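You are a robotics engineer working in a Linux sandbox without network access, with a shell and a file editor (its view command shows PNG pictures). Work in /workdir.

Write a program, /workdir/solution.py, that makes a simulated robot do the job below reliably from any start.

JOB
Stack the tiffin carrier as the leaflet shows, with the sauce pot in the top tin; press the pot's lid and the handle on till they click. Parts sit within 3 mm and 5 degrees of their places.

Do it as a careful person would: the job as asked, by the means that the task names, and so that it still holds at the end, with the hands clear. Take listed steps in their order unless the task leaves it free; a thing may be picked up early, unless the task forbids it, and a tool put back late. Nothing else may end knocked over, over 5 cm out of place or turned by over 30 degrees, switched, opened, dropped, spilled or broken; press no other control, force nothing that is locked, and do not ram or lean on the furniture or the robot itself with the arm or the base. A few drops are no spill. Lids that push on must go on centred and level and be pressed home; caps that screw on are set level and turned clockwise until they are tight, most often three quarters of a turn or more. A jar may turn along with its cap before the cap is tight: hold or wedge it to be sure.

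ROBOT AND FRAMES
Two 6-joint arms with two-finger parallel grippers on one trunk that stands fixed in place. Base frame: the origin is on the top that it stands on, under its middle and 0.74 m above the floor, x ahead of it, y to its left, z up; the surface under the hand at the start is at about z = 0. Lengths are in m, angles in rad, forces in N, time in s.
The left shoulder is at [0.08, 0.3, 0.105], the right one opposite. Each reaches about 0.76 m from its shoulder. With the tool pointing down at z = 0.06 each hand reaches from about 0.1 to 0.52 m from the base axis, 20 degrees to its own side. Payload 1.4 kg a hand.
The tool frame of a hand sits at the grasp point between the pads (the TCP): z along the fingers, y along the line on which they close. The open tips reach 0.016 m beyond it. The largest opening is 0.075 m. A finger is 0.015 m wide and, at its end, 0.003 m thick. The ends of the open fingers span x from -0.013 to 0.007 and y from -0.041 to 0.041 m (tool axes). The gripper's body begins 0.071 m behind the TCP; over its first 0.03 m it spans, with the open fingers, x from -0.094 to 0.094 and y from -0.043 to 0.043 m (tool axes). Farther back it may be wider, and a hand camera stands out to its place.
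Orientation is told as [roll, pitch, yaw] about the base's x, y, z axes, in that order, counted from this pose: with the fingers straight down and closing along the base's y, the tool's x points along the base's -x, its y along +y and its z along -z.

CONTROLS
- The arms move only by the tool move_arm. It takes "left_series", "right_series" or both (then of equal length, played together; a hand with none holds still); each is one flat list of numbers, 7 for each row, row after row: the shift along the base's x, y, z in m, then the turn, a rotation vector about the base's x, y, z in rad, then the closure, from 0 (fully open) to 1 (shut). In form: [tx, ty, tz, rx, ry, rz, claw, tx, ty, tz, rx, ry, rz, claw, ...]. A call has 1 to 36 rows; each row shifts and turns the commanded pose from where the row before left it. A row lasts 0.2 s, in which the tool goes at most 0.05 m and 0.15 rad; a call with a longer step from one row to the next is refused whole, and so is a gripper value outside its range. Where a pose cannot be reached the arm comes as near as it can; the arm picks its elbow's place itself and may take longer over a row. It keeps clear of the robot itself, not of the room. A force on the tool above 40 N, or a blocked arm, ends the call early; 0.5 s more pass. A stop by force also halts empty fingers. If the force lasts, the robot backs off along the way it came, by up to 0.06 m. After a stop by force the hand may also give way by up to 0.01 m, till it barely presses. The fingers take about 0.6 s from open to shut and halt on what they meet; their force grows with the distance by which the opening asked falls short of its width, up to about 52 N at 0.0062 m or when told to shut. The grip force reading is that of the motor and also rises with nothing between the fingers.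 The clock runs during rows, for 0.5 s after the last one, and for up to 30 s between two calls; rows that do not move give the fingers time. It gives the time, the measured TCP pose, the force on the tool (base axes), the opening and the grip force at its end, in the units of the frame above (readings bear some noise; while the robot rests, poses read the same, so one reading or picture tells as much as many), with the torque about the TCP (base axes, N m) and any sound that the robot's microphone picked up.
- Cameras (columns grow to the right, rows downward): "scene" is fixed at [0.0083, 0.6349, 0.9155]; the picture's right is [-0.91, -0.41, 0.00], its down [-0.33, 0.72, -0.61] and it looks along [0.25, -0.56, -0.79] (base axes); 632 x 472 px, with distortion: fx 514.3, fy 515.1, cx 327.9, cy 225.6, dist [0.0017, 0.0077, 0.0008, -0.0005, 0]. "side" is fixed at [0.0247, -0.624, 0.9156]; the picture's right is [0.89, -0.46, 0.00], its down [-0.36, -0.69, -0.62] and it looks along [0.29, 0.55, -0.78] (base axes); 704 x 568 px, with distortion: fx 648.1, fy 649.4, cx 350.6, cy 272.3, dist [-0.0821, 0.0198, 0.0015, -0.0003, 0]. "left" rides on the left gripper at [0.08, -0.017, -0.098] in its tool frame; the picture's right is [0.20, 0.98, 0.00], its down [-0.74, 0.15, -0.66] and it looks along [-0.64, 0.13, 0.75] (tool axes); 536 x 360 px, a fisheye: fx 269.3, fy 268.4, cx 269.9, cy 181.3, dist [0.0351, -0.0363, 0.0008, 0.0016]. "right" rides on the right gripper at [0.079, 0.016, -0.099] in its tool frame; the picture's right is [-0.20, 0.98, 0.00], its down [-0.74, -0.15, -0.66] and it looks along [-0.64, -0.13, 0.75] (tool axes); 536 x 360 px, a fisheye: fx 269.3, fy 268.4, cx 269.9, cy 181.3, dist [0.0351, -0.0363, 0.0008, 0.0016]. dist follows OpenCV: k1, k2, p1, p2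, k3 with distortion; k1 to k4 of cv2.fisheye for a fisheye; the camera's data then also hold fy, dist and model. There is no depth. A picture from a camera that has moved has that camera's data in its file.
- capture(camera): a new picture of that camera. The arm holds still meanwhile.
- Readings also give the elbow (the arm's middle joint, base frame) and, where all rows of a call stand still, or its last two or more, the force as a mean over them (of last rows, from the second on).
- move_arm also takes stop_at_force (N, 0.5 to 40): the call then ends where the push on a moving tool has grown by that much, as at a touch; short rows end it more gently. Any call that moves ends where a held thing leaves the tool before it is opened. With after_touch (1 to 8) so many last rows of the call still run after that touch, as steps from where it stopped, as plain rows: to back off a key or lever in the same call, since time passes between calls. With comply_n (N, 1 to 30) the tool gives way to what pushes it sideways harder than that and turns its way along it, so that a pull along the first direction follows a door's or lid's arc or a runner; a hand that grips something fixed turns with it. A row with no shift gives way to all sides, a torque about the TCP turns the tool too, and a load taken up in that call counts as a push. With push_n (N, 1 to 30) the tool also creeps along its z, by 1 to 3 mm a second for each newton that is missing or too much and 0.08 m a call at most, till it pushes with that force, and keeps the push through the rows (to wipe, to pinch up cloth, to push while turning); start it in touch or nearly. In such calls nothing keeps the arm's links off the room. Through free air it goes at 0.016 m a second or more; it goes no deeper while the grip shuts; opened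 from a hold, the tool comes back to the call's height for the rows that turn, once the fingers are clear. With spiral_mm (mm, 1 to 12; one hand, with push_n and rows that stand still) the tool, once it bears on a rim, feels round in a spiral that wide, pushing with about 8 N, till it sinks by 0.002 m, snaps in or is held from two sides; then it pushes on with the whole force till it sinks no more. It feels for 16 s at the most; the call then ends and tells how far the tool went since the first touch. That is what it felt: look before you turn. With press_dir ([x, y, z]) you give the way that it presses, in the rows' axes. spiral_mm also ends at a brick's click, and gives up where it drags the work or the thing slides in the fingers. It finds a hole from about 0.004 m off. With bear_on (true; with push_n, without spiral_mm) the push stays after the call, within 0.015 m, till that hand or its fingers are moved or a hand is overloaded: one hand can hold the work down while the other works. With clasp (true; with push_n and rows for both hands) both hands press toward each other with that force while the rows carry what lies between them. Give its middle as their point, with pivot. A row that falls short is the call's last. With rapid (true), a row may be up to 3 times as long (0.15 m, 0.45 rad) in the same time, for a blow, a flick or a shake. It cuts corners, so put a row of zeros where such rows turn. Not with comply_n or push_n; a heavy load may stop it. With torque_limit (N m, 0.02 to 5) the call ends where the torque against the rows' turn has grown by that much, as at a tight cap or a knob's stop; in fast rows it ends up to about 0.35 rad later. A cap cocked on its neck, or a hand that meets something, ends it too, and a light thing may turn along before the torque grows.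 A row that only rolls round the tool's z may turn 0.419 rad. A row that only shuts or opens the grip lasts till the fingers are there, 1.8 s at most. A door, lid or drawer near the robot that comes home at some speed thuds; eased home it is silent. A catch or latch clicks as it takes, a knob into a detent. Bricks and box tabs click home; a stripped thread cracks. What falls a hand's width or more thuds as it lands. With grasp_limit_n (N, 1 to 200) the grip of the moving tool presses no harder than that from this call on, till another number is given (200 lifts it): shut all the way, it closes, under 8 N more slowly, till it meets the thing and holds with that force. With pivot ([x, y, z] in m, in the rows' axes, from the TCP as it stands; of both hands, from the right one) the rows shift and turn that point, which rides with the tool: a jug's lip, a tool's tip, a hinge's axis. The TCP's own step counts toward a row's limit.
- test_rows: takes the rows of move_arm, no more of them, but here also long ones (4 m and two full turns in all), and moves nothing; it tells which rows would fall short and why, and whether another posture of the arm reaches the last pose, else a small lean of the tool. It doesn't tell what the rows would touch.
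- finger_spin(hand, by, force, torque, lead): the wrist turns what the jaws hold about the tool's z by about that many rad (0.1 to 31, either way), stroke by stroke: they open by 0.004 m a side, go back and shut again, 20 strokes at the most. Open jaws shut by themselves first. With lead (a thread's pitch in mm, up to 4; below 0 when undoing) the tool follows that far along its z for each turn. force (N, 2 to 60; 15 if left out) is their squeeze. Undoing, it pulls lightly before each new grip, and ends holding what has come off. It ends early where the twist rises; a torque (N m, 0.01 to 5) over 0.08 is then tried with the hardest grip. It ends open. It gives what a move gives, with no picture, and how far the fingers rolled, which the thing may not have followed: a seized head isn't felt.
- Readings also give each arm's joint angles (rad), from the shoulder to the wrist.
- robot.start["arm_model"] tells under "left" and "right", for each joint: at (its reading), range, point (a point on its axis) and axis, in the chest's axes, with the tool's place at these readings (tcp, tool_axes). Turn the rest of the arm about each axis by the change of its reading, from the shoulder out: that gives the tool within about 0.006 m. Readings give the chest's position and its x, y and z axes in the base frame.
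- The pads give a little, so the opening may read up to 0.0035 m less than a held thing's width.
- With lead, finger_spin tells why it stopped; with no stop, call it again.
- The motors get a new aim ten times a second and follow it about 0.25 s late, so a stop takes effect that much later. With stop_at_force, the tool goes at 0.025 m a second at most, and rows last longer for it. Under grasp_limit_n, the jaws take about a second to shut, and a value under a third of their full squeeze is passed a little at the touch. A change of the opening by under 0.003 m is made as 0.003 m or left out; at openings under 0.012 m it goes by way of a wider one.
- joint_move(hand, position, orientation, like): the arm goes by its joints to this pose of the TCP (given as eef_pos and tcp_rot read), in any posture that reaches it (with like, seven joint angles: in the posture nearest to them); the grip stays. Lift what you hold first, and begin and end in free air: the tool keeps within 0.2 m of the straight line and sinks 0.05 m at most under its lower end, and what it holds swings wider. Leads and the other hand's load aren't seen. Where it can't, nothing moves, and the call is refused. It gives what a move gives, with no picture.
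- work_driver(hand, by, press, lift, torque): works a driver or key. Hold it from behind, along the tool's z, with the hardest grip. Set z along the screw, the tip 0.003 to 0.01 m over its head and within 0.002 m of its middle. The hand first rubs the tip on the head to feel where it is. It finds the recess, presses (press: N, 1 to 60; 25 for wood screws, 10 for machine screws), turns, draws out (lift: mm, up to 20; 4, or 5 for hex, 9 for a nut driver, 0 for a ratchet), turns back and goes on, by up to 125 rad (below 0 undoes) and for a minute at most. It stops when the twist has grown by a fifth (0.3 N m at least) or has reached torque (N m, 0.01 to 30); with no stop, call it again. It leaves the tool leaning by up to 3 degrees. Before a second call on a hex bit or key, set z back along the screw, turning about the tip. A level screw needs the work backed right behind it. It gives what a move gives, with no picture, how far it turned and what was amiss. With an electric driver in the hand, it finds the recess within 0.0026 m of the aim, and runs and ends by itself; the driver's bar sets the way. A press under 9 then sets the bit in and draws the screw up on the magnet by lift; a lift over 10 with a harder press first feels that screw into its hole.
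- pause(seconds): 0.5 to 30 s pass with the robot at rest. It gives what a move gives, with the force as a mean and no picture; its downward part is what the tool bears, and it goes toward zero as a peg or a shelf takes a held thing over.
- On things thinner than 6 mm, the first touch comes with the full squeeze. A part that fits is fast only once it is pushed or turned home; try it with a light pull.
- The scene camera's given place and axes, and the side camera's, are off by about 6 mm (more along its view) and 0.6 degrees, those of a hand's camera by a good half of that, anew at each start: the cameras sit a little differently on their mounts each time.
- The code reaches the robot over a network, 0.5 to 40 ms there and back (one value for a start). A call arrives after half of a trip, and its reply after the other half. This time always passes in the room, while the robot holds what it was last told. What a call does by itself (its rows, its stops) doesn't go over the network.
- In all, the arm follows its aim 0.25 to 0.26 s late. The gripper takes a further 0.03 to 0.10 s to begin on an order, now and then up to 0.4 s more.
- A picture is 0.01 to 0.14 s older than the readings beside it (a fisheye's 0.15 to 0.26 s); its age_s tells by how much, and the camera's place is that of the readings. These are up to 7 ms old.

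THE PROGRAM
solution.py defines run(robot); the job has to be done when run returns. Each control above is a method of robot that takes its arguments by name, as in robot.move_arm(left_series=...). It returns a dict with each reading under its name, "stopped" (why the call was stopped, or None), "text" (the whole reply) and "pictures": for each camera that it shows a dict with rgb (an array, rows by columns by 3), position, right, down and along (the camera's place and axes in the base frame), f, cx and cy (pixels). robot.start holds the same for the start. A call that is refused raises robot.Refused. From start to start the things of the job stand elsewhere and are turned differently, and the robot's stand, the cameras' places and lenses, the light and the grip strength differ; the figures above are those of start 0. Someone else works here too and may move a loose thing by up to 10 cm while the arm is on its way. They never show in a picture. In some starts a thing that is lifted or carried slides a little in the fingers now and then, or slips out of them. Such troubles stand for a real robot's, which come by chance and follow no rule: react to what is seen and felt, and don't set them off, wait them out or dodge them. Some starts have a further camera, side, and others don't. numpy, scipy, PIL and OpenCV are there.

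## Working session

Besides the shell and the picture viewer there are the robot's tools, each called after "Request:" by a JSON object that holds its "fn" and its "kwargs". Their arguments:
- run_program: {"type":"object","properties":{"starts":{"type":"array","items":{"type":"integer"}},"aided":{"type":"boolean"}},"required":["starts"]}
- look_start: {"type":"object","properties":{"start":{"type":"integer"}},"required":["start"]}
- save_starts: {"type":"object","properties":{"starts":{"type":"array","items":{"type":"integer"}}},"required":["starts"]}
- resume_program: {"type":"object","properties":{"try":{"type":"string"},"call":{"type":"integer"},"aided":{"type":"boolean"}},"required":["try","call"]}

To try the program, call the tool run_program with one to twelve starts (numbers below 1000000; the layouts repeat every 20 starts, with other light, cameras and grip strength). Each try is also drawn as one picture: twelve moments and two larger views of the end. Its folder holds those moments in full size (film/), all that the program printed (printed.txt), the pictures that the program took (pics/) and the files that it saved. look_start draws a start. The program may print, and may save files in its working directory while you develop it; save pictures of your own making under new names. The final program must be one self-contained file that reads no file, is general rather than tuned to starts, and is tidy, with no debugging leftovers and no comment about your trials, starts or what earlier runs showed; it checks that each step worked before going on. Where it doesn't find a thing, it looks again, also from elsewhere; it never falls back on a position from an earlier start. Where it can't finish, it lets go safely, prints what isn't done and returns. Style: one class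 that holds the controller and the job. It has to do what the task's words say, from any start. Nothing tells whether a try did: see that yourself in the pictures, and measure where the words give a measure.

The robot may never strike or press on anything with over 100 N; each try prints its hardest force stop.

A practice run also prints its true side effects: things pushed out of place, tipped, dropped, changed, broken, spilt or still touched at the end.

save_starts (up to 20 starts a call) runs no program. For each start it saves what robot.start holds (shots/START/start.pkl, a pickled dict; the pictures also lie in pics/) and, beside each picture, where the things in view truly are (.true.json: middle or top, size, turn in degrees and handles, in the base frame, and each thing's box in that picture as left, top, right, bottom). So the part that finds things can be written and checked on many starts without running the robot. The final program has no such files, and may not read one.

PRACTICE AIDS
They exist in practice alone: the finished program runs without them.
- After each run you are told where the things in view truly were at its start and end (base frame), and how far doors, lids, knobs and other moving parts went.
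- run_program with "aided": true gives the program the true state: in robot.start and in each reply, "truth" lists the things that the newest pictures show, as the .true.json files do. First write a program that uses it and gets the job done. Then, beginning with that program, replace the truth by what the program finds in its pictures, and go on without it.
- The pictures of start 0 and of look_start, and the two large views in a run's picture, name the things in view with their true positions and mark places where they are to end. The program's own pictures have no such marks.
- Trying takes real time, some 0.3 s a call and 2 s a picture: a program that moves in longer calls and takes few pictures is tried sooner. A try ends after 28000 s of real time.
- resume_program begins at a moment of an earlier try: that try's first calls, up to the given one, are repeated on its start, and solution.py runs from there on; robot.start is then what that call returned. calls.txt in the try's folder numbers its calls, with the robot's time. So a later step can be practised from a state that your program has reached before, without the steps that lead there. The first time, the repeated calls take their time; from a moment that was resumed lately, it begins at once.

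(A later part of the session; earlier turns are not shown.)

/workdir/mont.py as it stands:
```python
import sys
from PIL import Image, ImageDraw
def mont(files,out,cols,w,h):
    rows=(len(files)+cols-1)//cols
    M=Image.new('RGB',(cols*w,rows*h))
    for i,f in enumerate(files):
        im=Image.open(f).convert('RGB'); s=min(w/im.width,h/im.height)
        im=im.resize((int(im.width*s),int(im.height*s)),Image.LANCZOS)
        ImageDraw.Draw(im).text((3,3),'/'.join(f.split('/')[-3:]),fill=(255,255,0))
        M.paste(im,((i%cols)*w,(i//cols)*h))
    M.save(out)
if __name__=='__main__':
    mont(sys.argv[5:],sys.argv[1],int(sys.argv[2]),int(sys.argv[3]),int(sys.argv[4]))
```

Request:
{"fn": "run_program", "kwargs": {"starts": [4012,4013,4014,4015,4016,4017,4018,4019,51230,77706,90125,123451]}}

```text
start 4012: the program ran to its end; ended at 1424 s after 911 calls; force stops 0; side effects: none; picture: runs/028_start4012/film.png
truly, at the start (base frame, m): green tiffin tin middle [0.46, -0.249, 0.031], turned 23.0 degrees; yellow tiffin tin middle [0.159, 0.154, 0.028], turned -101.0 degrees; blue tiffin tin middle [0.21, -0.125, 0.031], turned 126.0 degrees; pink tiffin tin middle [0.389, 0.45, 0.031], turned -98.0 degrees; white sauce pot middle [0.276, 0.493, 0.022], turned -41.0 degrees; cream tiffin cover middle [0.393, 0.264, 0.022], turned 7.0 degrees; red pot lid middle [0.265, -0.304, 0.016], turned -137.0 degrees; tiffin handle middle [0.403, -0.06, 0.037], turned 0.0 degrees; tiffin frame middle [0.355, 0.1, 0.113], turned -90.0 degrees; grey drying board middle [0.335, 0.1, 0.004], turned -90.0 degrees; tiffin carrier leaflet middle [0.587, 0.1, 0.133], turned -90.0 degrees; label feeder middle [0.271, -0.55, 0.038], turned -90.0 degrees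; delivery label middle [0.245, -0.55, 0.075], turned -90.0 degrees; prawn dumpling pack middle [0.075, -0.565, 0.02], turned -87.0 degrees
truly, at the end (base frame, m): green tiffin tin middle [0.356, 0.101, 0.035], turned 90.0 degrees; yellow tiffin tin middle [0.356, 0.1, 0.076], turned -90.0 degrees; blue tiffin tin middle [0.356, 0.101, 0.117], turned 90.0 degrees; pink tiffin tin middle [0.355, 0.1, 0.158], turned -90.0 degrees; white sauce pot middle [0.356, 0.1, 0.155], turned -98.0 degrees; cream tiffin cover middle [0.356, 0.1, 0.19], turned -20.0 degrees; red pot lid middle [0.356, 0.1, 0.166], turned -37.0 degrees; tiffin handle middle [0.355, 0.1, 0.234], turned 90.0 degrees; delivery label middle [0.245, -0.55, 0.075], turned -90.0 degrees; label feeder middle [0.271, -0.55, 0.038], turned -90.0 degrees; tiffin frame middle [0.355, 0.1, 0.113], turned -90.0 degrees; grey drying board middle [0.335, 0.1, 0.004], turned -90.0 degrees; prawn dumpling pack middle [0.075, -0.565, 0.02], turned -87.0 degrees; chicken dumpling pack middle [-0.025, -0.565, 0.02], turned -87.0 degrees; tiffin carrier leaflet middle [0.587, 0.1, 0.133], turned -90.0 degrees
truly, parts that move: brown carton left top flap turns from 90 (shut) to 0 (open) degrees: 0 at the start, 0 to 0 on the way, 0 at the end
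The tiffin carrier is stacked and closed.

start 4013: the program ran to its end; ended at 1277 s after 781 calls; force stops 0; side effects: none; picture: runs/028_start4013/film.png
truly, at the start (base frame, m): green tiffin tin middle [0.528, -0.313, 0.031], turned -141.0 degrees; yellow tiffin tin middle [0.254, 0.253, 0.031], turned 31.0 degrees; blue tiffin tin middle [0.239, -0.031, 0.031], turned 46.0 degrees; pink tiffin tin middle [0.532, 0.441, 0.031], turned 85.0 degrees; white sauce pot middle [0.351, 0.482, 0.019], turned 78.0 degrees; cream tiffin cover middle [0.457, 0.215, 0.022], turned 1.0 degrees; red pot lid middle [0.341, -0.341, 0.016], turned -166.0 degrees; tiffin handle middle [0.453, -0.11, 0.037], turned 0.0 degrees; tiffin frame middle [0.405, 0.05, 0.113], turned -90.0 degrees; grey drying board middle [0.385, 0.05, 0.004], turned -90.0 degrees; label feeder middle [0.321, -0.6, 0.038], turned -90.0 degrees; delivery label middle [0.295, -0.6, 0.075], turned -90.0 degrees; tiffin carrier leaflet middle [0.637, 0.05, 0.133], turned -90.0 degrees; prawn dumpling pack middle [0.125, -0.615, 0.02], turned -87.0 degrees
truly, at the end (base frame, m): green tiffin tin middle [0.406, 0.051, 0.035], turned -90.0 degrees; yellow tiffin tin middle [0.405, 0.05, 0.076], turned -90.0 degrees; blue tiffin tin middle [0.405, 0.05, 0.117], turned 90.0 degrees; pink tiffin tin middle [0.404, 0.05, 0.158], turned 90.0 degrees; white sauce pot middle [0.404, 0.052, 0.155], turned -28.0 degrees; cream tiffin cover middle [0.405, 0.051, 0.19], turned -29.0 degrees; red pot lid middle [0.404, 0.052, 0.166], turned -89.0 degrees; tiffin handle middle [0.405, 0.05, 0.234], turned -90.0 degrees; delivery label middle [0.295, -0.6, 0.075], turned -90.0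 degrees; label feeder middle [0.321, -0.6, 0.038], turned -90.0 degrees; tiffin frame middle [0.405, 0.05, 0.113], turned -90.0 degrees; grey drying board middle [0.385, 0.05, 0.004], turned -90.0 degrees; prawn dumpling pack middle [0.125, -0.615, 0.02], turned -87.0 degrees; chicken dumpling pack middle [0.025, -0.615, 0.02], turned -87.0 degrees
The tiffin carrier is stacked and closed.

start 4014: the program ran to its end; ended at 1890 s after 1224 calls; force stops 0; side effects: none; picture: runs/028_start4014/film.png
truly, at the start (base frame, m): green tiffin tin middle [0.505, -0.409, 0.031], turned 57.0 degrees; yellow tiffin tin middle [0.249, 0.218, 0.031], turned 44.0 degrees; blue tiffin tin middle [0.235, -0.11, 0.031], turned 49.0 degrees; pink tiffin tin middle [0.486, 0.332, 0.031], turned 126.0 degrees; white sauce pot middle [0.334, 0.389, 0.022], turned -172.0 degrees; cream tiffin cover middle [0.47, 0.165, 0.022], turned -90.0 degrees; red pot lid middle [0.351, -0.423, 0.015], turned -16.0 degrees; tiffin handle middle [0.413, -0.182, 0.019], turned -56.0 degrees; tiffin frame middle [0.405, 0.0, 0.113], turned -90.0 degrees; grey drying board middle [0.385, 0.0, 0.004], turned -90.0 degrees; label feeder middle [0.321, -0.65, 0.038], turned -90.0 degrees; delivery label middle [0.295, -0.65, 0.075], turned -90.0 degrees; tiffin carrier leaflet middle [0.637, 0.0, 0.133], turned -90.0 degrees
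truly, at the end (base frame, m): green tiffin tin middle [0.413, 0.023, 0.035], turned 65.0 degrees; yellow tiffin tin middle [0.412, 0.022, 0.076], turned 65.0 degrees; blue tiffin tin middle [0.413, 0.023, 0.117], turned 65.0 degrees; pink tiffin tin middle [0.413, 0.023, 0.158], turned 65.0 degrees; white sauce pot middle [0.414, 0.024, 0.156], turned 126.0 degrees; cream tiffin cover middle [0.47, 0.165, 0.022], turned -90.0 degrees; red pot lid middle [0.291, 0.148, 0.016], turned -86.0 degrees; tiffin handle middle [0.413, -0.183, 0.019], turned -56.0 degrees; delivery label middle [0.295, -0.65, 0.075], turned -90.0 degrees; tiffin frame middle [0.412, 0.023, 0.113], turned -115.0 degrees; grey drying board middle [0.385, 0.0, 0.004], turned -90.0 degrees; label feeder middle [0.321, -0.65, 0.038], turned -90.0 degrees; prawn dumpling pack middle [0.125, -0.665, 0.02], turned -87.0 degrees
truly, parts that move: brown carton left top flap turns from 90 (shut) to 0 (open) degrees: 0 at the start, 0 to 0 on the way, 0 at the end
Setback: the lid part slipped out of the fingers.
Setback: the lid part does not go down into its place.
Setback: the lid part does not go down into its place.
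Setback: the lid part does not go down into its place.
Setback: the lid part does not go down into its place.
Setback: the stack is not where it was.
Setback: the stack is not where it was.
Stopped, because the lid part could not be set in its place.
Not in place: lid, cover, handle.

start 4015: the program ran to its end; ended at 1350 s after 814 calls; force stops 0; side effects: none; picture: runs/028_start4015/film.png
truly, at the start (base frame, m): green tiffin tin middle [0.453, -0.316, 0.031], turned 83.0 degrees; yellow tiffin tin middle [0.236, 0.198, 0.031], turned -113.0 degrees; blue tiffin tin middle [0.235, -0.118, 0.031], turned -50.0 degrees; pink tiffin tin middle [0.519, 0.347, 0.031], turned 147.0 degrees; white sauce pot middle [0.339, 0.386, 0.022], turned 47.0 degrees; cream tiffin cover middle [0.439, 0.167, 0.022], turned -16.0 degrees; red pot lid middle [0.315, -0.339, 0.016], turned 90.0 degrees; tiffin handle middle [0.453, -0.16, 0.037], turned 0.0 degrees; tiffin frame middle [0.405, 0.0, 0.113], turned -90.0 degrees; grey drying board middle [0.385, 0.0, 0.004], turned -90.0 degrees; label feeder middle [0.321, -0.65, 0.038], turned -90.0 degrees; delivery label middle [0.295, -0.65, 0.075], turned -90.0 degrees; tiffin carrier leaflet middle [0.637, 0.0, 0.133], turned -90.0 degrees
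truly, at the end (base frame, m): green tiffin tin middle [0.406, 0.001, 0.035], turned 92.0 degrees; yellow tiffin tin middle [0.406, 0.001, 0.076], turned -88.0 degrees; blue tiffin tin middle [0.406, 0.001, 0.117], turned -88.0 degrees; pink tiffin tin middle [0.406, 0.0, 0.158], turned 92.0 degrees; white sauce pot middle [0.408, 0.001, 0.155], turned -41.0 degrees; cream tiffin cover middle [0.407, 0.001, 0.19], turned -33.0 degrees; red pot lid middle [0.408, 0.001, 0.166], turned 132.0 degrees; tiffin handle middle [0.406, 0.0, 0.234], turned -88.0 degrees; delivery label middle [0.295, -0.65, 0.075], turned -90.0 degrees; tiffin frame middle [0.406, 0.0, 0.113], turned -88.0 degrees; grey drying board middle [0.385, 0.0, 0.004], turned -90.0 degrees; label feeder middle [0.321, -0.65, 0.038], turned -90.0 degrees; prawn dumpling pack middle [0.125, -0.665, 0.02], turned -87.0 degrees
Setback: the pink part slipped out of the fingers.
Setback: the handle part slipped out of the fingers.
The tiffin carrier is stacked and closed.

start 4016: the program ran to its end; ended at 1298 s after 794 calls; force stops 0; side effects: none; picture: runs/028_start4016/film.png
truly, at the start (base frame, m): green tiffin tin middle [0.531, -0.345, 0.031], turned -146.0 degrees; yellow tiffin tin middle [0.222, 0.219, 0.03], turned -39.0 degrees; blue tiffin tin middle [0.222, -0.036, 0.03], turned 159.0 degrees; pink tiffin tin middle [0.538, 0.327, 0.031], turned -36.0 degrees; white sauce pot middle [0.359, 0.358, 0.022], turned 29.0 degrees; cream tiffin cover middle [0.47, 0.165, 0.022], turned -90.0 degrees; red pot lid middle [0.378, -0.276, 0.016], turned -164.0 degrees; tiffin handle middle [0.5, -0.085, 0.019], turned 93.0 degrees; tiffin frame middle [0.405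, 0.0, 0.113], turned -90.0 degrees; grey drying board middle [0.385, 0.0, 0.004], turned -90.0 degrees; label feeder middle [0.321, -0.65, 0.038], turned -90.0 degrees; delivery label middle [0.295, -0.65, 0.075], turned -90.0 degrees; tiffin carrier leaflet middle [0.637, 0.0, 0.133], turned -90.0 degrees; grey gear guard middle [0.35, -0.195, -0.282], turned -90.0 degrees
truly, at the end (base frame, m): green tiffin tin middle [0.405, 0.001, 0.035], turned -90.0 degrees; yellow tiffin tin middle [0.405, 0.001, 0.076], turned -89.0 degrees; blue tiffin tin middle [0.404, 0.0, 0.117], turned 91.0 degrees; pink tiffin tin middle [0.404, 0.0, 0.157], turned -90.0 degrees; white sauce pot middle [0.403, 0.001, 0.155], turned 10.0 degrees; cream tiffin cover middle [0.404, -0.001, 0.19], turned -109.0 degrees; red pot lid middle [0.403, 0.001, 0.166], turned -111.0 degrees; tiffin handle middle [0.405, 0.0, 0.234], turned 90.0 degrees; delivery label middle [0.295, -0.65, 0.075], turned -90.0 degrees; tiffin frame middle [0.405, 0.0, 0.113], turned -90.0 degrees; grey drying board middle [0.385, 0.0, 0.004], turned -90.0 degrees; label feeder middle [0.321, -0.65, 0.038], turned -90.0 degrees; prawn dumpling pack middle [0.125, -0.665, 0.02], turned -87.0 degrees
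The tiffin carrier is stacked and closed.

start 4017: the program ran to its end; ended at 1344 s after 855 calls; force stops 0; side effects: none; picture: runs/028_start4017/film.png
truly, at the start (base frame, m): green tiffin tin middle [0.485, -0.315, 0.031], turned -173.0 degrees; yellow tiffin tin middle [0.3, 0.2, 0.031], turned -95.0 degrees; blue tiffin tin middle [0.222, -0.14, 0.03], turned 79.0 degrees; pink tiffin tin middle [0.47, 0.383, 0.031], turned 162.0 degrees; white sauce pot middle [0.318, 0.328, 0.022], turned 150.0 degrees; cream tiffin cover middle [0.47, 0.165, 0.022], turned -90.0 degrees; red pot lid middle [0.315, -0.412, 0.016], turned -74.0 degrees; tiffin handle middle [0.374, -0.153, 0.019], turned -149.0 degrees; tiffin frame middle [0.405, 0.0, 0.113], turned -90.0 degrees; grey drying board middle [0.385, 0.0, 0.004], turned -90.0 degrees; tiffin carrier leaflet middle [0.639, 0.012, 0.133], turned -90.0 degrees; label feeder middle [0.321, -0.65, 0.038], turned -90.0 degrees; delivery label middle [0.295, -0.65, 0.075], turned -90.0 degrees
truly, at the end (base frame, m): green tiffin tin middle [0.406, 0.0, 0.035], turned -89.0 degrees; yellow tiffin tin middle [0.405, -0.001, 0.076], turned -89.0 degrees; blue tiffin tin middle [0.405, -0.001, 0.117], turned 90.0 degrees; pink tiffin tin middle [0.405, -0.001, 0.158], turned 90.0 degrees; cream tiffin cover middle [0.406, -0.001, 0.19], turned -109.0 degrees; red pot lid middle [0.404, -0.002, 0.166], turned 5.0 degrees; tiffin handle middle [0.405, 0.0, 0.234], turned 90.0 degrees; delivery label middle [0.295, -0.65, 0.075], turned -90.0 degrees; tiffin frame middle [0.405, 0.0, 0.113], turned -90.0 degrees; grey drying board middle [0.385, 0.0, 0.004], turned -90.0 degrees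; label feeder middle [0.321, -0.65, 0.038], turned -90.0 degrees; prawn dumpling pack middle [0.125, -0.665, 0.02], turned -87.0 degrees
truly, parts that move: brown carton left top flap turns from 90 (shut) to 0 (open) degrees: 0 at the start, 0 to 0 on the way, 0 at the end
Setback: the green part is not where it was.
The tiffin carrier is stacked and closed.

start 4018: the program ran to its end; ended at 1425 s after 893 calls; force stops 0; side effects: none; picture: runs/028_start4018/film.png
truly, at the start (base frame, m): green tiffin tin middle [0.546, -0.344, 0.03], turned -148.0 degrees; yellow tiffin tin middle [0.21, 0.246, 0.028], turned 12.0 degrees; blue tiffin tin middle [0.243, -0.044, 0.031], turned -19.0 degrees; pink tiffin tin middle [0.517, 0.388, 0.031], turned -6.0 degrees; white sauce pot middle [0.358, 0.382, 0.022], turned -148.0 degrees; cream tiffin cover middle [0.47, 0.215, 0.022], turned -90.0 degrees; red pot lid middle [0.315, -0.308, 0.016], turned -55.0 degrees; tiffin handle middle [0.453, -0.11, 0.037], turned 0.0 degrees; tiffin frame middle [0.405, 0.05, 0.113], turned -90.0 degrees; grey drying board middle [0.385, 0.05, 0.004], turned -90.0 degrees; label feeder middle [0.321, -0.6, 0.038], turned -90.0 degrees; delivery label middle [0.295, -0.6, 0.075], turned -90.0 degrees; tiffin carrier leaflet middle [0.637, 0.05, 0.133], turned -90.0 degrees; prawn dumpling pack middle [0.125, -0.615, 0.02], turned -87.0 degrees
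truly, at the end (base frame, m): green tiffin tin middle [0.405, 0.051, 0.035], turned -90.0 degrees; yellow tiffin tin middle [0.405, 0.05, 0.076], turned -91.0 degrees; blue tiffin tin middle [0.405, 0.051, 0.117], turned -90.0 degrees; pink tiffin tin middle [0.405, 0.05, 0.158], turned -90.0 degrees; white sauce pot middle [0.405, 0.049, 0.155], turned 179.0 degrees; cream tiffin cover middle [0.406, 0.049, 0.19], turned -121.0 degrees; red pot lid middle [0.405, 0.049, 0.166], turned -17.0 degrees; tiffin handle middle [0.405, 0.05, 0.234], turned -90.0 degrees; delivery label middle [0.295, -0.6, 0.075], turned -90.0 degrees; label feeder middle [0.321, -0.6, 0.038], turned -90.0 degrees; tiffin frame middle [0.405, 0.05, 0.113], turned -90.0 degrees; grey drying board middle [0.385, 0.05, 0.004], turned -90.0 degrees; prawn dumpling pack middle [0.125, -0.615, 0.02], turned -87.0 degrees; chicken dumpling pack middle [0.025, -0.615, 0.02], turned -87.0 degrees
The tiffin carrier is stacked and closed.

start 4019: the program ran to its end; ended at 1284 s after 781 calls; force stops 0; side effects: none; picture: runs/028_start4019/film.png
truly, at the start (base frame, m): green tiffin tin middle [0.507, -0.254, 0.031], turned -4.0 degrees; yellow tiffin tin middle [0.219, 0.296, 0.029], turned 157.0 degrees; blue tiffin tin middle [0.212, -0.039, 0.028], turned 94.0 degrees; pink tiffin tin middle [0.478, 0.494, 0.031], turned 142.0 degrees; white sauce pot middle [0.331, 0.482, 0.022], turned 141.0 degrees; cream tiffin cover middle [0.47, 0.265, 0.022], turned -90.0 degrees; red pot lid middle [0.342, -0.314, 0.016], turned -3.0 degrees; tiffin handle middle [0.423, -0.088, 0.019], turned 111.0 degrees; tiffin frame middle [0.405, 0.1, 0.113], turned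 -90.0 degrees; grey drying board middle [0.385, 0.1, 0.004], turned -90.0 degrees; label feeder middle [0.321, -0.55, 0.038], turned -90.0 degrees; delivery label middle [0.295, -0.55, 0.075], turned -90.0 degrees; tiffin carrier leaflet middle [0.637, 0.1, 0.133], turned -90.0 degrees; prawn dumpling pack middle [0.125, -0.565, 0.02], turned -87.0 degrees
truly, at the end (base frame, m): green tiffin tin middle [0.406, 0.101, 0.035], turned 90.0 degrees; yellow tiffin tin middle [0.405, 0.099, 0.076], turned 90.0 degrees; blue tiffin tin middle [0.405, 0.1, 0.117], turned 90.0 degrees; pink tiffin tin middle [0.404, 0.1, 0.158], turned 90.0 degrees; white sauce pot middle [0.402, 0.1, 0.155], turned 93.0 degrees; cream tiffin cover middle [0.405, 0.1, 0.19], turned -108.0 degrees; red pot lid middle [0.402, 0.1, 0.166], turned 68.0 degrees; tiffin handle middle [0.405, 0.1, 0.234], turned 90.0 degrees; delivery label middle [0.295, -0.55, 0.075], turned -90.0 degrees; label feeder middle [0.321, -0.55, 0.038], turned -90.0 degrees; tiffin frame middle [0.405, 0.1, 0.113], turned -90.0 degrees; grey drying board middle [0.385, 0.1, 0.004], turned -90.0 degrees; prawn dumpling pack middle [0.125, -0.565, 0.02], turned -87.0 degrees; chicken dumpling pack middle [0.025, -0.565, 0.02], turned -87.0 degrees
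truly, parts that move: brown carton left top flap turns from 90 (shut) to 0 (open) degrees: 0 at the start, 0 to 0 on the way, 0 at the end
The tiffin carrier is stacked and closed.

start 51230: the program ran to its end; ended at 1336 s after 840 calls; force stops 0; side effects: none; picture: runs/028_start51230/film.png
truly, at the start (base frame, m): green tiffin tin middle [0.442, -0.238, 0.031], turned 93.0 degrees; yellow tiffin tin middle [0.267, 0.267, 0.031], turned -23.0 degrees; blue tiffin tin middle [0.225, -0.151, 0.03], turned 24.0 degrees; pink tiffin tin middle [0.499, 0.452, 0.031], turned -123.0 degrees; white sauce pot middle [0.335, 0.4, 0.022], turned -90.0 degrees; cream tiffin cover middle [0.451, 0.261, 0.022], turned 91.0 degrees; red pot lid middle [0.553, -0.212, 0.013], turned -41.0 degrees; tiffin handle middle [0.453, -0.11, 0.037], turned 0.0 degrees; tiffin frame middle [0.405, 0.05, 0.113], turned -90.0 degrees; grey drying board middle [0.385, 0.05, 0.004], turned -90.0 degrees; label feeder middle [0.321, -0.6, 0.038], turned -90.0 degrees; delivery label middle [0.295, -0.6, 0.075], turned -90.0 degrees; tiffin carrier leaflet middle [0.637, 0.05, 0.133], turned -90.0 degrees; prawn dumpling pack middle [0.125, -0.615, 0.02], turned -87.0 degrees
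truly, at the end (base frame, m): green tiffin tin middle [0.405, 0.05, 0.035], turned 90.0 degrees; yellow tiffin tin middle [0.405, 0.051, 0.076], turned -90.0 degrees; blue tiffin tin middle [0.405, 0.05, 0.117], turned 89.0 degrees; pink tiffin tin middle [0.405, 0.049, 0.158], turned 90.0 degrees; white sauce pot middle [0.404, 0.048, 0.155], turned -133.0 degrees; cream tiffin cover middle [0.406, 0.048, 0.19], turned 61.0 degrees; red pot lid middle [0.404, 0.048, 0.166], turned -40.0 degrees; tiffin handle middle [0.405, 0.05, 0.234], turned -90.0 degrees; delivery label middle [0.295, -0.6, 0.075], turned -90.0 degrees; label feeder middle [0.321, -0.6, 0.038], turned -90.0 degrees; tiffin frame middle [0.405, 0.05, 0.113], turned -90.0 degrees; grey drying board middle [0.385, 0.05, 0.004], turned -90.0 degrees; prawn dumpling pack middle [0.125, -0.615, 0.02], turned -87.0 degrees; chicken dumpling pack middle [0.025, -0.615, 0.02], turned -87.0 degrees
Setback: the green part is not where it was.
The tiffin carrier is stacked and closed.

start 77706: the program ran to its end; ended at 1398 s after 821 calls; force stops 0; side effects: none; picture: runs/028_start77706/film.png
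truly, at the start (base frame, m): green tiffin tin middle [0.555, -0.246, 0.029], turned 86.0 degrees; yellow tiffin tin middle [0.233, 0.283, 0.031], turned -175.0 degrees; blue tiffin tin middle [0.215, -0.006, 0.029], turned 86.0 degrees; pink tiffin tin middle [0.473, 0.508, 0.031], turned 179.0 degrees; white sauce pot middle [0.494, 0.374, 0.022], turned 140.0 degrees; cream tiffin cover middle [0.47, 0.265, 0.022], turned -90.0 degrees; red pot lid middle [0.402, -0.235, 0.016], turned -58.0 degrees; tiffin handle middle [0.403, -0.108, 0.019], turned -72.0 degrees; tiffin frame middle [0.405, 0.1, 0.113], turned -90.0 degrees; grey drying board middle [0.385, 0.1, 0.004], turned -90.0 degrees; label feeder middle [0.321, -0.55, 0.038], turned -90.0 degrees; delivery label middle [0.295, -0.55, 0.075], turned -90.0 degrees; tiffin carrier leaflet middle [0.637, 0.1, 0.133], turned -90.0 degrees; prawn dumpling pack middle [0.125, -0.565, 0.02], turned -87.0 degrees
truly, at the end (base frame, m): green tiffin tin middle [0.406, 0.099, 0.035], turned 90.0 degrees; yellow tiffin tin middle [0.406, 0.099, 0.076], turned 91.0 degrees; blue tiffin tin middle [0.406, 0.099, 0.117], turned 90.0 degrees; pink tiffin tin middle [0.406, 0.099, 0.158], turned 90.0 degrees; white sauce pot middle [0.407, 0.099, 0.155], turned 82.0 degrees; cream tiffin cover middle [0.407, 0.099, 0.19], turned -137.0 degrees; red pot lid middle [0.407, 0.099, 0.166], turned -19.0 degrees; tiffin handle middle [0.405, 0.1, 0.234], turned 90.0 degrees; delivery label middle [0.295, -0.55, 0.075], turned -90.0 degrees; tiffin frame middle [0.405, 0.1, 0.113], turned -90.0 degrees; grey drying board middle [0.385, 0.1, 0.004], turned -90.0 degrees; label feeder middle [0.321, -0.55, 0.038],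 turned -90.0 degrees; prawn dumpling pack middle [0.125, -0.565, 0.02], turned -87.0 degrees; chicken dumpling pack middle [0.025, -0.565, 0.02], turned -87.0 degrees
truly, parts that move: brown carton left top flap turns from 90 (shut) to 0 (open) degrees: 0 at the start, 0 to 0 on the way, 0 at the end; brown carton left wall turns from 90 (shut) to 0 (open) degrees: 2 at the start, 2 to 2 on the way, 2 at the end
Setback: the cover part slipped out of the fingers.
The tiffin carrier is stacked and closed.

start 90125: the program ran to its end; ended at 1510 s after 943 calls; force stops 0; side effects: none; picture: runs/028_start90125/film.png
truly, at the start (base frame, m): green tiffin tin middle [0.501, -0.319, 0.031], turned -31.0 degrees; yellow tiffin tin middle [0.263, 0.19, 0.031], turned -39.0 degrees; blue tiffin tin middle [0.221, -0.17, 0.029], turned 139.0 degrees; pink tiffin tin middle [0.505, 0.427, 0.03], turned 47.0 degrees; white sauce pot middle [0.317, 0.397, 0.022], turned -36.0 degrees; cream tiffin cover middle [0.47, 0.165, 0.022], turned -90.0 degrees; red pot lid middle [0.336, -0.375, 0.016], turned -164.0 degrees; tiffin handle middle [0.453, -0.16, 0.037], turned 0.0 degrees; tiffin frame middle [0.405, 0.0, 0.113], turned -90.0 degrees; grey drying board middle [0.385, 0.0, 0.004], turned -90.0 degrees; label feeder middle [0.321, -0.65, 0.038], turned -90.0 degrees; delivery label middle [0.295, -0.65, 0.075], turned -90.0 degrees; tiffin carrier leaflet middle [0.637, 0.0, 0.133], turned -90.0 degrees
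truly, at the end (base frame, m): green tiffin tin middle [0.405, 0.001, 0.035], turned 88.0 degrees; yellow tiffin tin middle [0.406, 0.001, 0.076], turned -92.0 degrees; blue tiffin tin middle [0.405, 0.001, 0.117], turned 87.0 degrees; pink tiffin tin middle [0.405, -0.001, 0.158], turned -92.0 degrees; white sauce pot middle [0.406, -0.002, 0.155], turned -82.0 degrees; cream tiffin cover middle [0.406, 0.0, 0.19], turned -114.0 degrees; red pot lid middle [0.406, -0.002, 0.166], turned -135.0 degrees; tiffin handle middle [0.405, 0.001, 0.234], turned 87.0 degrees; delivery label middle [0.295, -0.65, 0.075], turned -90.0 degrees; tiffin frame middle [0.405, 0.001, 0.113], turned -92.0 degrees; grey drying board middle [0.385, 0.0, 0.004], turned -90.0 degrees; label feeder middle [0.321, -0.65, 0.038], turned -90.0 degrees; prawn dumpling pack middle [0.125, -0.665, 0.02], turned -87.0 degrees
Setback: the green part slipped out of the fingers.
Setback: the lid part is not where it was.
Setback: the handle part slipped out of the fingers.
The tiffin carrier is stacked and closed.

start 123451: the program ran to its end; ended at 1384 s after 897 calls; force stops 0; side effects: none; picture: runs/028_start123451/film.png
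truly, at the start (base frame, m): green tiffin tin middle [0.405, -0.23, 0.031], turned 104.0 degrees; yellow tiffin tin middle [0.188, 0.176, 0.031], turned -3.0 degrees; blue tiffin tin middle [0.22, -0.138, 0.031], turned 18.0 degrees; pink tiffin tin middle [0.496, 0.398, 0.03], turned 30.0 degrees; white sauce pot middle [0.346, 0.37, 0.022], turned -135.0 degrees; cream tiffin cover middle [0.42, 0.215, 0.022], turned -90.0 degrees; red pot lid middle [0.31, -0.374, 0.015], turned 4.0 degrees; tiffin handle middle [0.403, -0.11, 0.037], turned 0.0 degrees; tiffin frame middle [0.355, 0.05, 0.113], turned -90.0 degrees; grey drying board middle [0.335, 0.05, 0.004], turned -90.0 degrees; tiffin carrier leaflet middle [0.59, 0.052, 0.133], turned -90.0 degrees; label feeder middle [0.271, -0.6, 0.038], turned -90.0 degrees; delivery label middle [0.245, -0.6, 0.075], turned -90.0 degrees
truly, at the end (base frame, m): green tiffin tin middle [0.355, 0.05, 0.035], turned 90.0 degrees; yellow tiffin tin middle [0.356, 0.05, 0.076], turned -90.0 degrees; blue tiffin tin middle [0.355, 0.05, 0.117], turned 90.0 degrees; pink tiffin tin middle [0.355, 0.049, 0.158], turned -90.0 degrees; white sauce pot middle [0.356, 0.048, 0.155], turned 152.0 degrees; cream tiffin cover middle [0.356, 0.049, 0.19], turned -120.0 degrees; red pot lid middle [0.356, 0.048, 0.166], turned 120.0 degrees; tiffin handle middle [0.355, 0.05, 0.234], turned 90.0 degrees; delivery label middle [0.245, -0.6, 0.075], turned -90.0 degrees; tiffin frame middle [0.355, 0.05, 0.113], turned -90.0 degrees; grey drying board middle [0.335, 0.05, 0.004], turned -90.0 degrees; label feeder middle [0.271, -0.6, 0.038], turned -90.0 degrees; prawn dumpling pack middle [0.075, -0.615, 0.02], turned -87.0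 degrees; chicken dumpling pack middle [-0.025, -0.615, 0.02], turned -87.0 degrees
truly, parts that move: brown carton left top flap turns from 90 (shut) to 0 (open) degrees: 0 at the start, 0 to 0 on the way, 0 at the end
The tiffin carrier is stacked and closed.
```

View /workdir/runs/028_start4014/film.png

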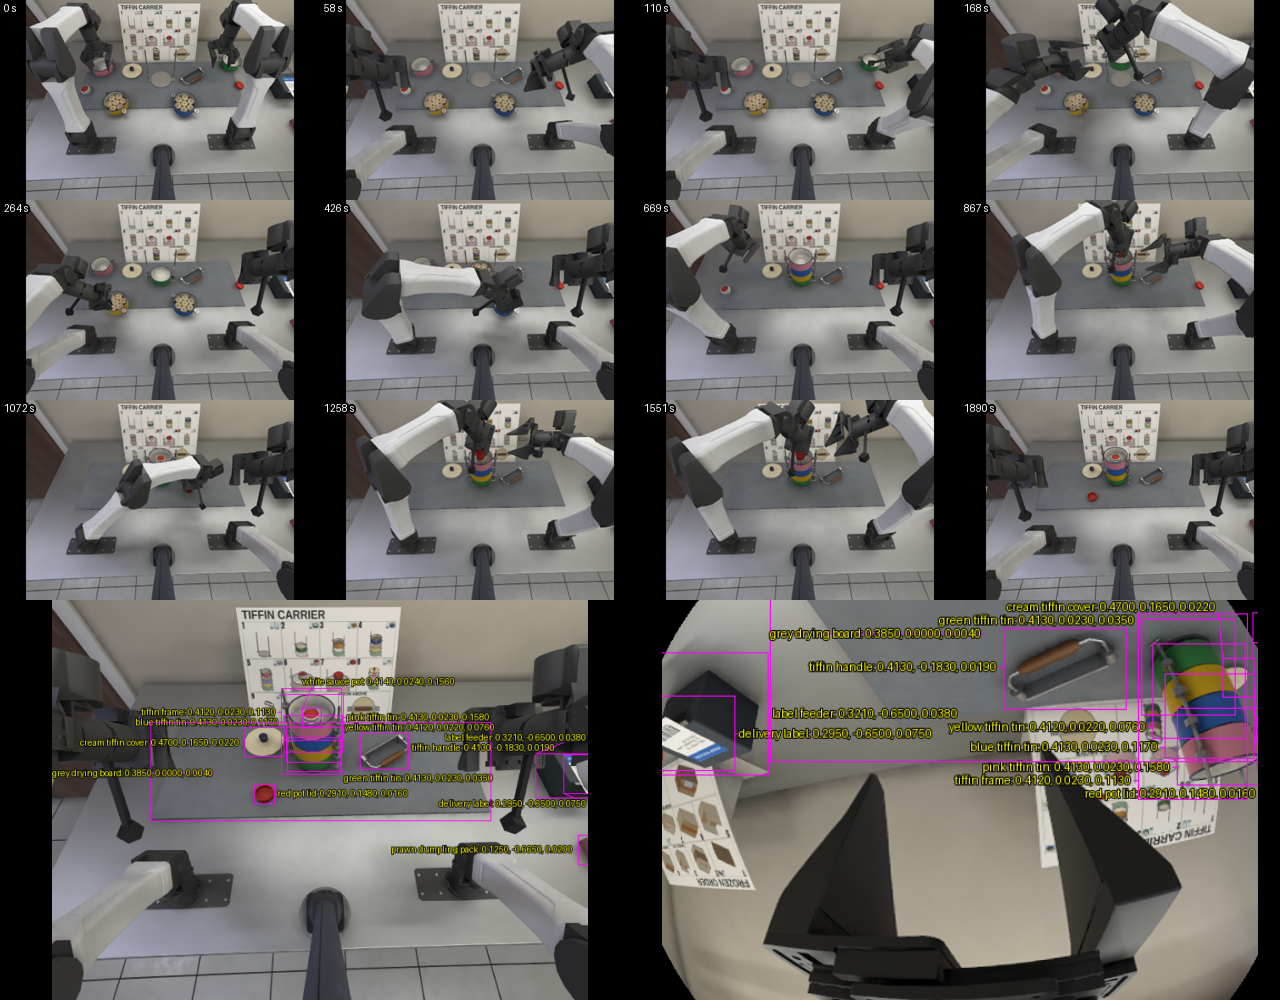

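```bash
cd /workdir && cmp solution.py final_a.py && python - <<'E'
import glob,json,re
from mont import mont
fs=sorted(glob.glob('runs/028_start4014/pics/*.png'),key=lambda f:int(f.split('/')[-1].split('_')[0]))
print(len(fs),' '.join(f.split('/')[-1][:-4] for f in fs[95:]))
E
cat dbg.py x1.py x3.py x4.py build.sh lg.sh
```

```text
179 444_left 482_left 496_right 497_left 543_right 553_left 608_right 617_left 659_right 668_left 674_right 675_left 683_right 688_right 695_right 707_right 726_right 734_left 738_left 747_left 753_right 763_right 764_left 769_right 770_left 783_right 784_left 792_right 793_left 830_right 831_left 853_left 858_right 862_right 863_left 870_right 871_left 881_right 882_left 914_right 915_left 937_left 968_left 974_left 977_left 992_left 996_right 1003_right 1004_left 1013_right 1014_left 1025_right 1026_left 1060_right 1061_left 1076_left 1080_right 1083_right 1084_left 1091_right 1092_left 1106_right 1107_left 1131_right 1132_left 1155_left 1195_right 1206_left 1213_left 1220_left 1224_right 1227_right 1230_right 1233_right 1240_right 1241_left 1242_left 1245_right 1248_right 1251_right 1255_right 1260_right 1261_left 1262_left


import pickle, time
NAMES={'green':'green tiffin tin','yellow':'yellow tiffin tin','blue':'blue tiffin tin','pink':'pink tiffin tin','pot':'white sauce pot','lid':'red pot lid','cover':'cream tiffin cover','handle':'tiffin handle','frame':'tiffin frame','leaflet':'tiffin carrier leaflet'}
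MID={'pot':13.5,'lid':8,'cover':14,'handle':28.5,'frame':104.5}
class Spy:
    def __init__(s,robot,job): s.r=robot; s.job=job; s.start=robot.start; s.Refused=robot.Refused; s.n=0
    def __getattr__(s,k):
        def call(**kw):
            r=getattr(s.r,k)(**kw); s.n+=1
            for t in r.get('truth') or []: s.job.truth[t['name']]=dict(t,at=s.n)
            extra={a:b for a,b in r.items() if not a.startswith(('left_','right_','chest','text','truth','pictures','time')) and b is not None and 'joints allow' not in a and a not in ('taken','head pan, tilt','stops so far')}
            if extra: s.job.log('   !',k,extra)
            return r
        return call
class Dbg(TiffinJob):
    def __init__(s,robot):
        s.truth={}; s.f=open('log.txt','w'); s.k=0; s.t0=time.time(); s.views=[]
        super().__init__(Spy(robot,s)); pickle.dump(robot.start,open('start.pkl','wb'))
    def log(s,*a):
        print('[%d|%.0f]'%(s.robot.n,time.time()-s.t0),*a,file=s.f,flush=True)
    def err(s,n):
        t=s.truth.get(NAMES[n])
        if not t or n not in s.value: return ''
        T=s.part(n); c=placed(T,np.array([[96.5,0,128] if n=='leaflet' else [0,0,MID.get(n,22.5)]])*MM)[0]
        e=((c-t['centre'])*1e3).round(1); y=(yaw_of(T)/DEG-t['yaw']+90+(90 if n=='leaflet' else 0))%180-90
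        return 'e%s%s t%.0f/%d%s'%(e,' y%.1f'%y if 'turn' in SHAPES[n] else '',tilt_of(T)/DEG,t['tilt'],'' if t['at']==s.robot.n else ' (old)')
    def true(s,n):
        t=s.truth.get(NAMES[n]); return t and (t['centre'],t['yaw'],t['tilt'],t.get('foot_top_z'))
    def flush(s):
        if s.views:
            view,k,marks=s.views.pop(); S=2
            im=cv2.resize(view['rgb'],None,fx=S,fy=S,interpolation=cv2.INTER_CUBIC)
            for n,uv in marks.items():
                for u in uv:
                    x,y=((u+.5)*S).astype(int); im[max(y-1,0):y+1,max(x-1,0):x+1]=(0,255,0) if n!='green' else (255,0,255)
            cv2.imwrite('o%03d.jpg'%k,im[...,::-1])
    def mark(s,view,n):
        if n in s.value and s.views:
            T=inv(s.camera(view['camera']))@s.part(n); s.views[-1][2][n]=s.samples(view,n,T)['uv']
    def snap(s,cam):
        s.flush(); v=super().snap(cam); s.k+=1; s.views.append((v,s.k,{})); s.log('PIC',s.k,cam)
        pickle.dump(dict(cam=cam,png=cv2.imencode('.png',v['rgb'])[1],pic={k:x for k,x in v.items() if k not in('rgb','channels','maps','chroma','slopes')},truth=s.truth,
            state={k:getattr(s,k) for k in ('value','index','cov','holder','posture','opening','done')},call=s.robot.n,reading={k:x for k,x in s.reading.items() if k not in ('pictures','truth')}),open('s%03d.pkl'%s.k,'wb'))
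        return v
    def surprise(s,*a):
        r=super().surprise(*a); s.sur=max(s.sur,r); return r
    def track(s,view,n,*a,**k):
        s.sur=0
        f=super().track(view,n,*a,**k)
        if f is not None: s.mark(view,n); s.log('    ',n,'sup %.2f m%.2f sh %.2f sur %.0f'%(f['support'],f['marks'],f['share'],s.sur) if f else 'FAIL',s.err(n))
        return f
    def adopt(s,view,n,f):
        super().adopt(view,n,f); s.mark(view,n); s.log('     NEW',n,'sup %.2f sh %.2f'%(f['support'],f['share']),s.err(n))
    def find(s,n,*a,**k): s.log('FIND',n); return super().find(n,*a,**k)
    def route(s,h,g,l):
        t=time.process_time(); r=super().route(h,g,l); s.log('route',h,r and len(r),'%.1fs'%(time.process_time()-t)); return r
    def force(s,h): return np.round(s.reading[h+'_force'],1)
def mm(step): return np.concatenate([step[:3]/MM,step[3:]/DEG]).round(1)
class X(Dbg):
    def off_place(s,n,h=0.):
        r=super().off_place(n,h); t=s.true(n); s.log('  off %s h%.0f: %.1f %.1f t%.1f'%(n,h/MM,r[0]/MM,r[1]/MM,r[2]/DEG),*[s.force(x) for x in s.holder.values()],t and t[:3],(s.true('frame') or [])[:2]); return r
    def choose_grasp(s,n,p):
        r=super().choose_grasp(n,p); s.log('GRASP',n,r[2],'take %.2f both %.2f'%r[:2],'lean %.0f'%(np.arccos(-r[3][2,2])/DEG)); return r
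    def set_fingers(s,h,o,**k):
        super().set_fingers(h,o,**k)
        if o==0: s.log('  GAP %.4f force %.0f'%(s.gap(h),s.reading[h+'_finger_force']),s.force(h))
    def creep(s,h,t,w,*a,**k):
        n=s.robot.n; r=super().creep(h,t,w,*a,**k); s.log('  creep' if r else 'BLOCKED',s.robot.n-n,mm(gap_between(s.tool(h),t)),s.force(h)); return r
    def follow(s,h,l,p,**k):
        r=super().follow(h,l,p,**k)
        if getattr(s,'pressing',0): s.log('  push',s.wrench(h).round(1),(s.tool(h)[:3,3]/MM).round(1),l[0][-1].round(2),s.clicked)
        return r
    def press(s,h,p):
        s.pressing=1; r=super().press(h,p); s.pressing=0; s.log('PRESS',s.clicked); return r
    def post_observer(s,*a):
        r=super().post_observer(*a); s.log('OBS',r); return r
    def set_down(s,h): s.log('SETDOWN'); return super().set_down(h)
    def count_in(s,n): s.log('DONE',n,s.true(n)); return super().count_in(n)
    def try_to_stack(s,n):
        try: return super().try_to_stack(n)
        except s.mishaps as e: s.log('TROUBLE',repr(e)[8:]); raise
def run(robot):
    J=X(robot)
    try: J.work()
    finally:
        J.flush(); print(*[l.strip()[:90] for l in open('log.txt') if 'TROUBLE' in l or 'heard' in l or 'SETDOWN' in l][:14],sep='\n'); print(J.robot.n,'calls')
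def run(robot):
    s=pickle.load(open(RESUME,'rb')); st=pickle.load(open(RESUME.rsplit('/',1)[0]+'/start.pkl','rb'))
    now=robot.start; robot.start=st
    J=X(robot); J.reading=s['reading']
    for a,b in s['state'].items(): setattr(J,a,b)
    J.truth=s['truth']; J.robot.n=s['call']; J.clicked=set(J.done)
    try:
        for name in STEPS:
            if name not in J.done: J.stack(name)
            if name==UNTIL: break
        for h in SIDE: J.stand_clear(h)
    except Trouble as e: print('GAVE UP',e)
    finally:
        J.flush(); print(*[l.strip()[:90] for l in open('log.txt') if 'TROUBLE' in l or 'heard' in l or 'SETDOWN' in l][:14],sep='\n'); print(J.robot.n,'calls')
RESUME='/workdir/runs/016_start309/s111.pkl'; UNTIL='pot'
#!/bin/bash
# build.sh [debug modules]: joins the sources
cd /workdir; cat src/[a-z]_*.py > job.py; cat job.py "$@" > solution.py
#!/bin/bash
# lg.sh run from to [part]: compact log between two call numbers
awk -v a=$2 -v b=$3 '{n=$0; sub(/^\[/,"",n); sub(/\|.*/,"",n); if(n+0>=a && n+0<=b) print}' runs/$1/log.txt | grep -E " ${4:-xxx} |PIC|FIND|TROUBLE|SETDOWN|GRASP|GAP|BLOCK|DONE|OBS|! move|off |${5:-xxxx}" | sed -E 's/\|[0-9]*\]/]/; s/  +/ /g' | cut -c1-${W:-150} | awk '{printf "%s%s", $0, (/PIC/? " " : "\n")}'
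```

```bash
cd /workdir && python - <<'E'
from mont import mont
n='688_right 695_right 707_right 726_right 734_left 738_left 747_left 753_right 764_left 783_right 784_left 830_right 831_left 968_left 974_left 977_left'.split()
mont([f'runs/028_start4014/pics/{x}.png' for x in n],'v/p4014.png',4,460,310)
E
```

```text
(no output)
```

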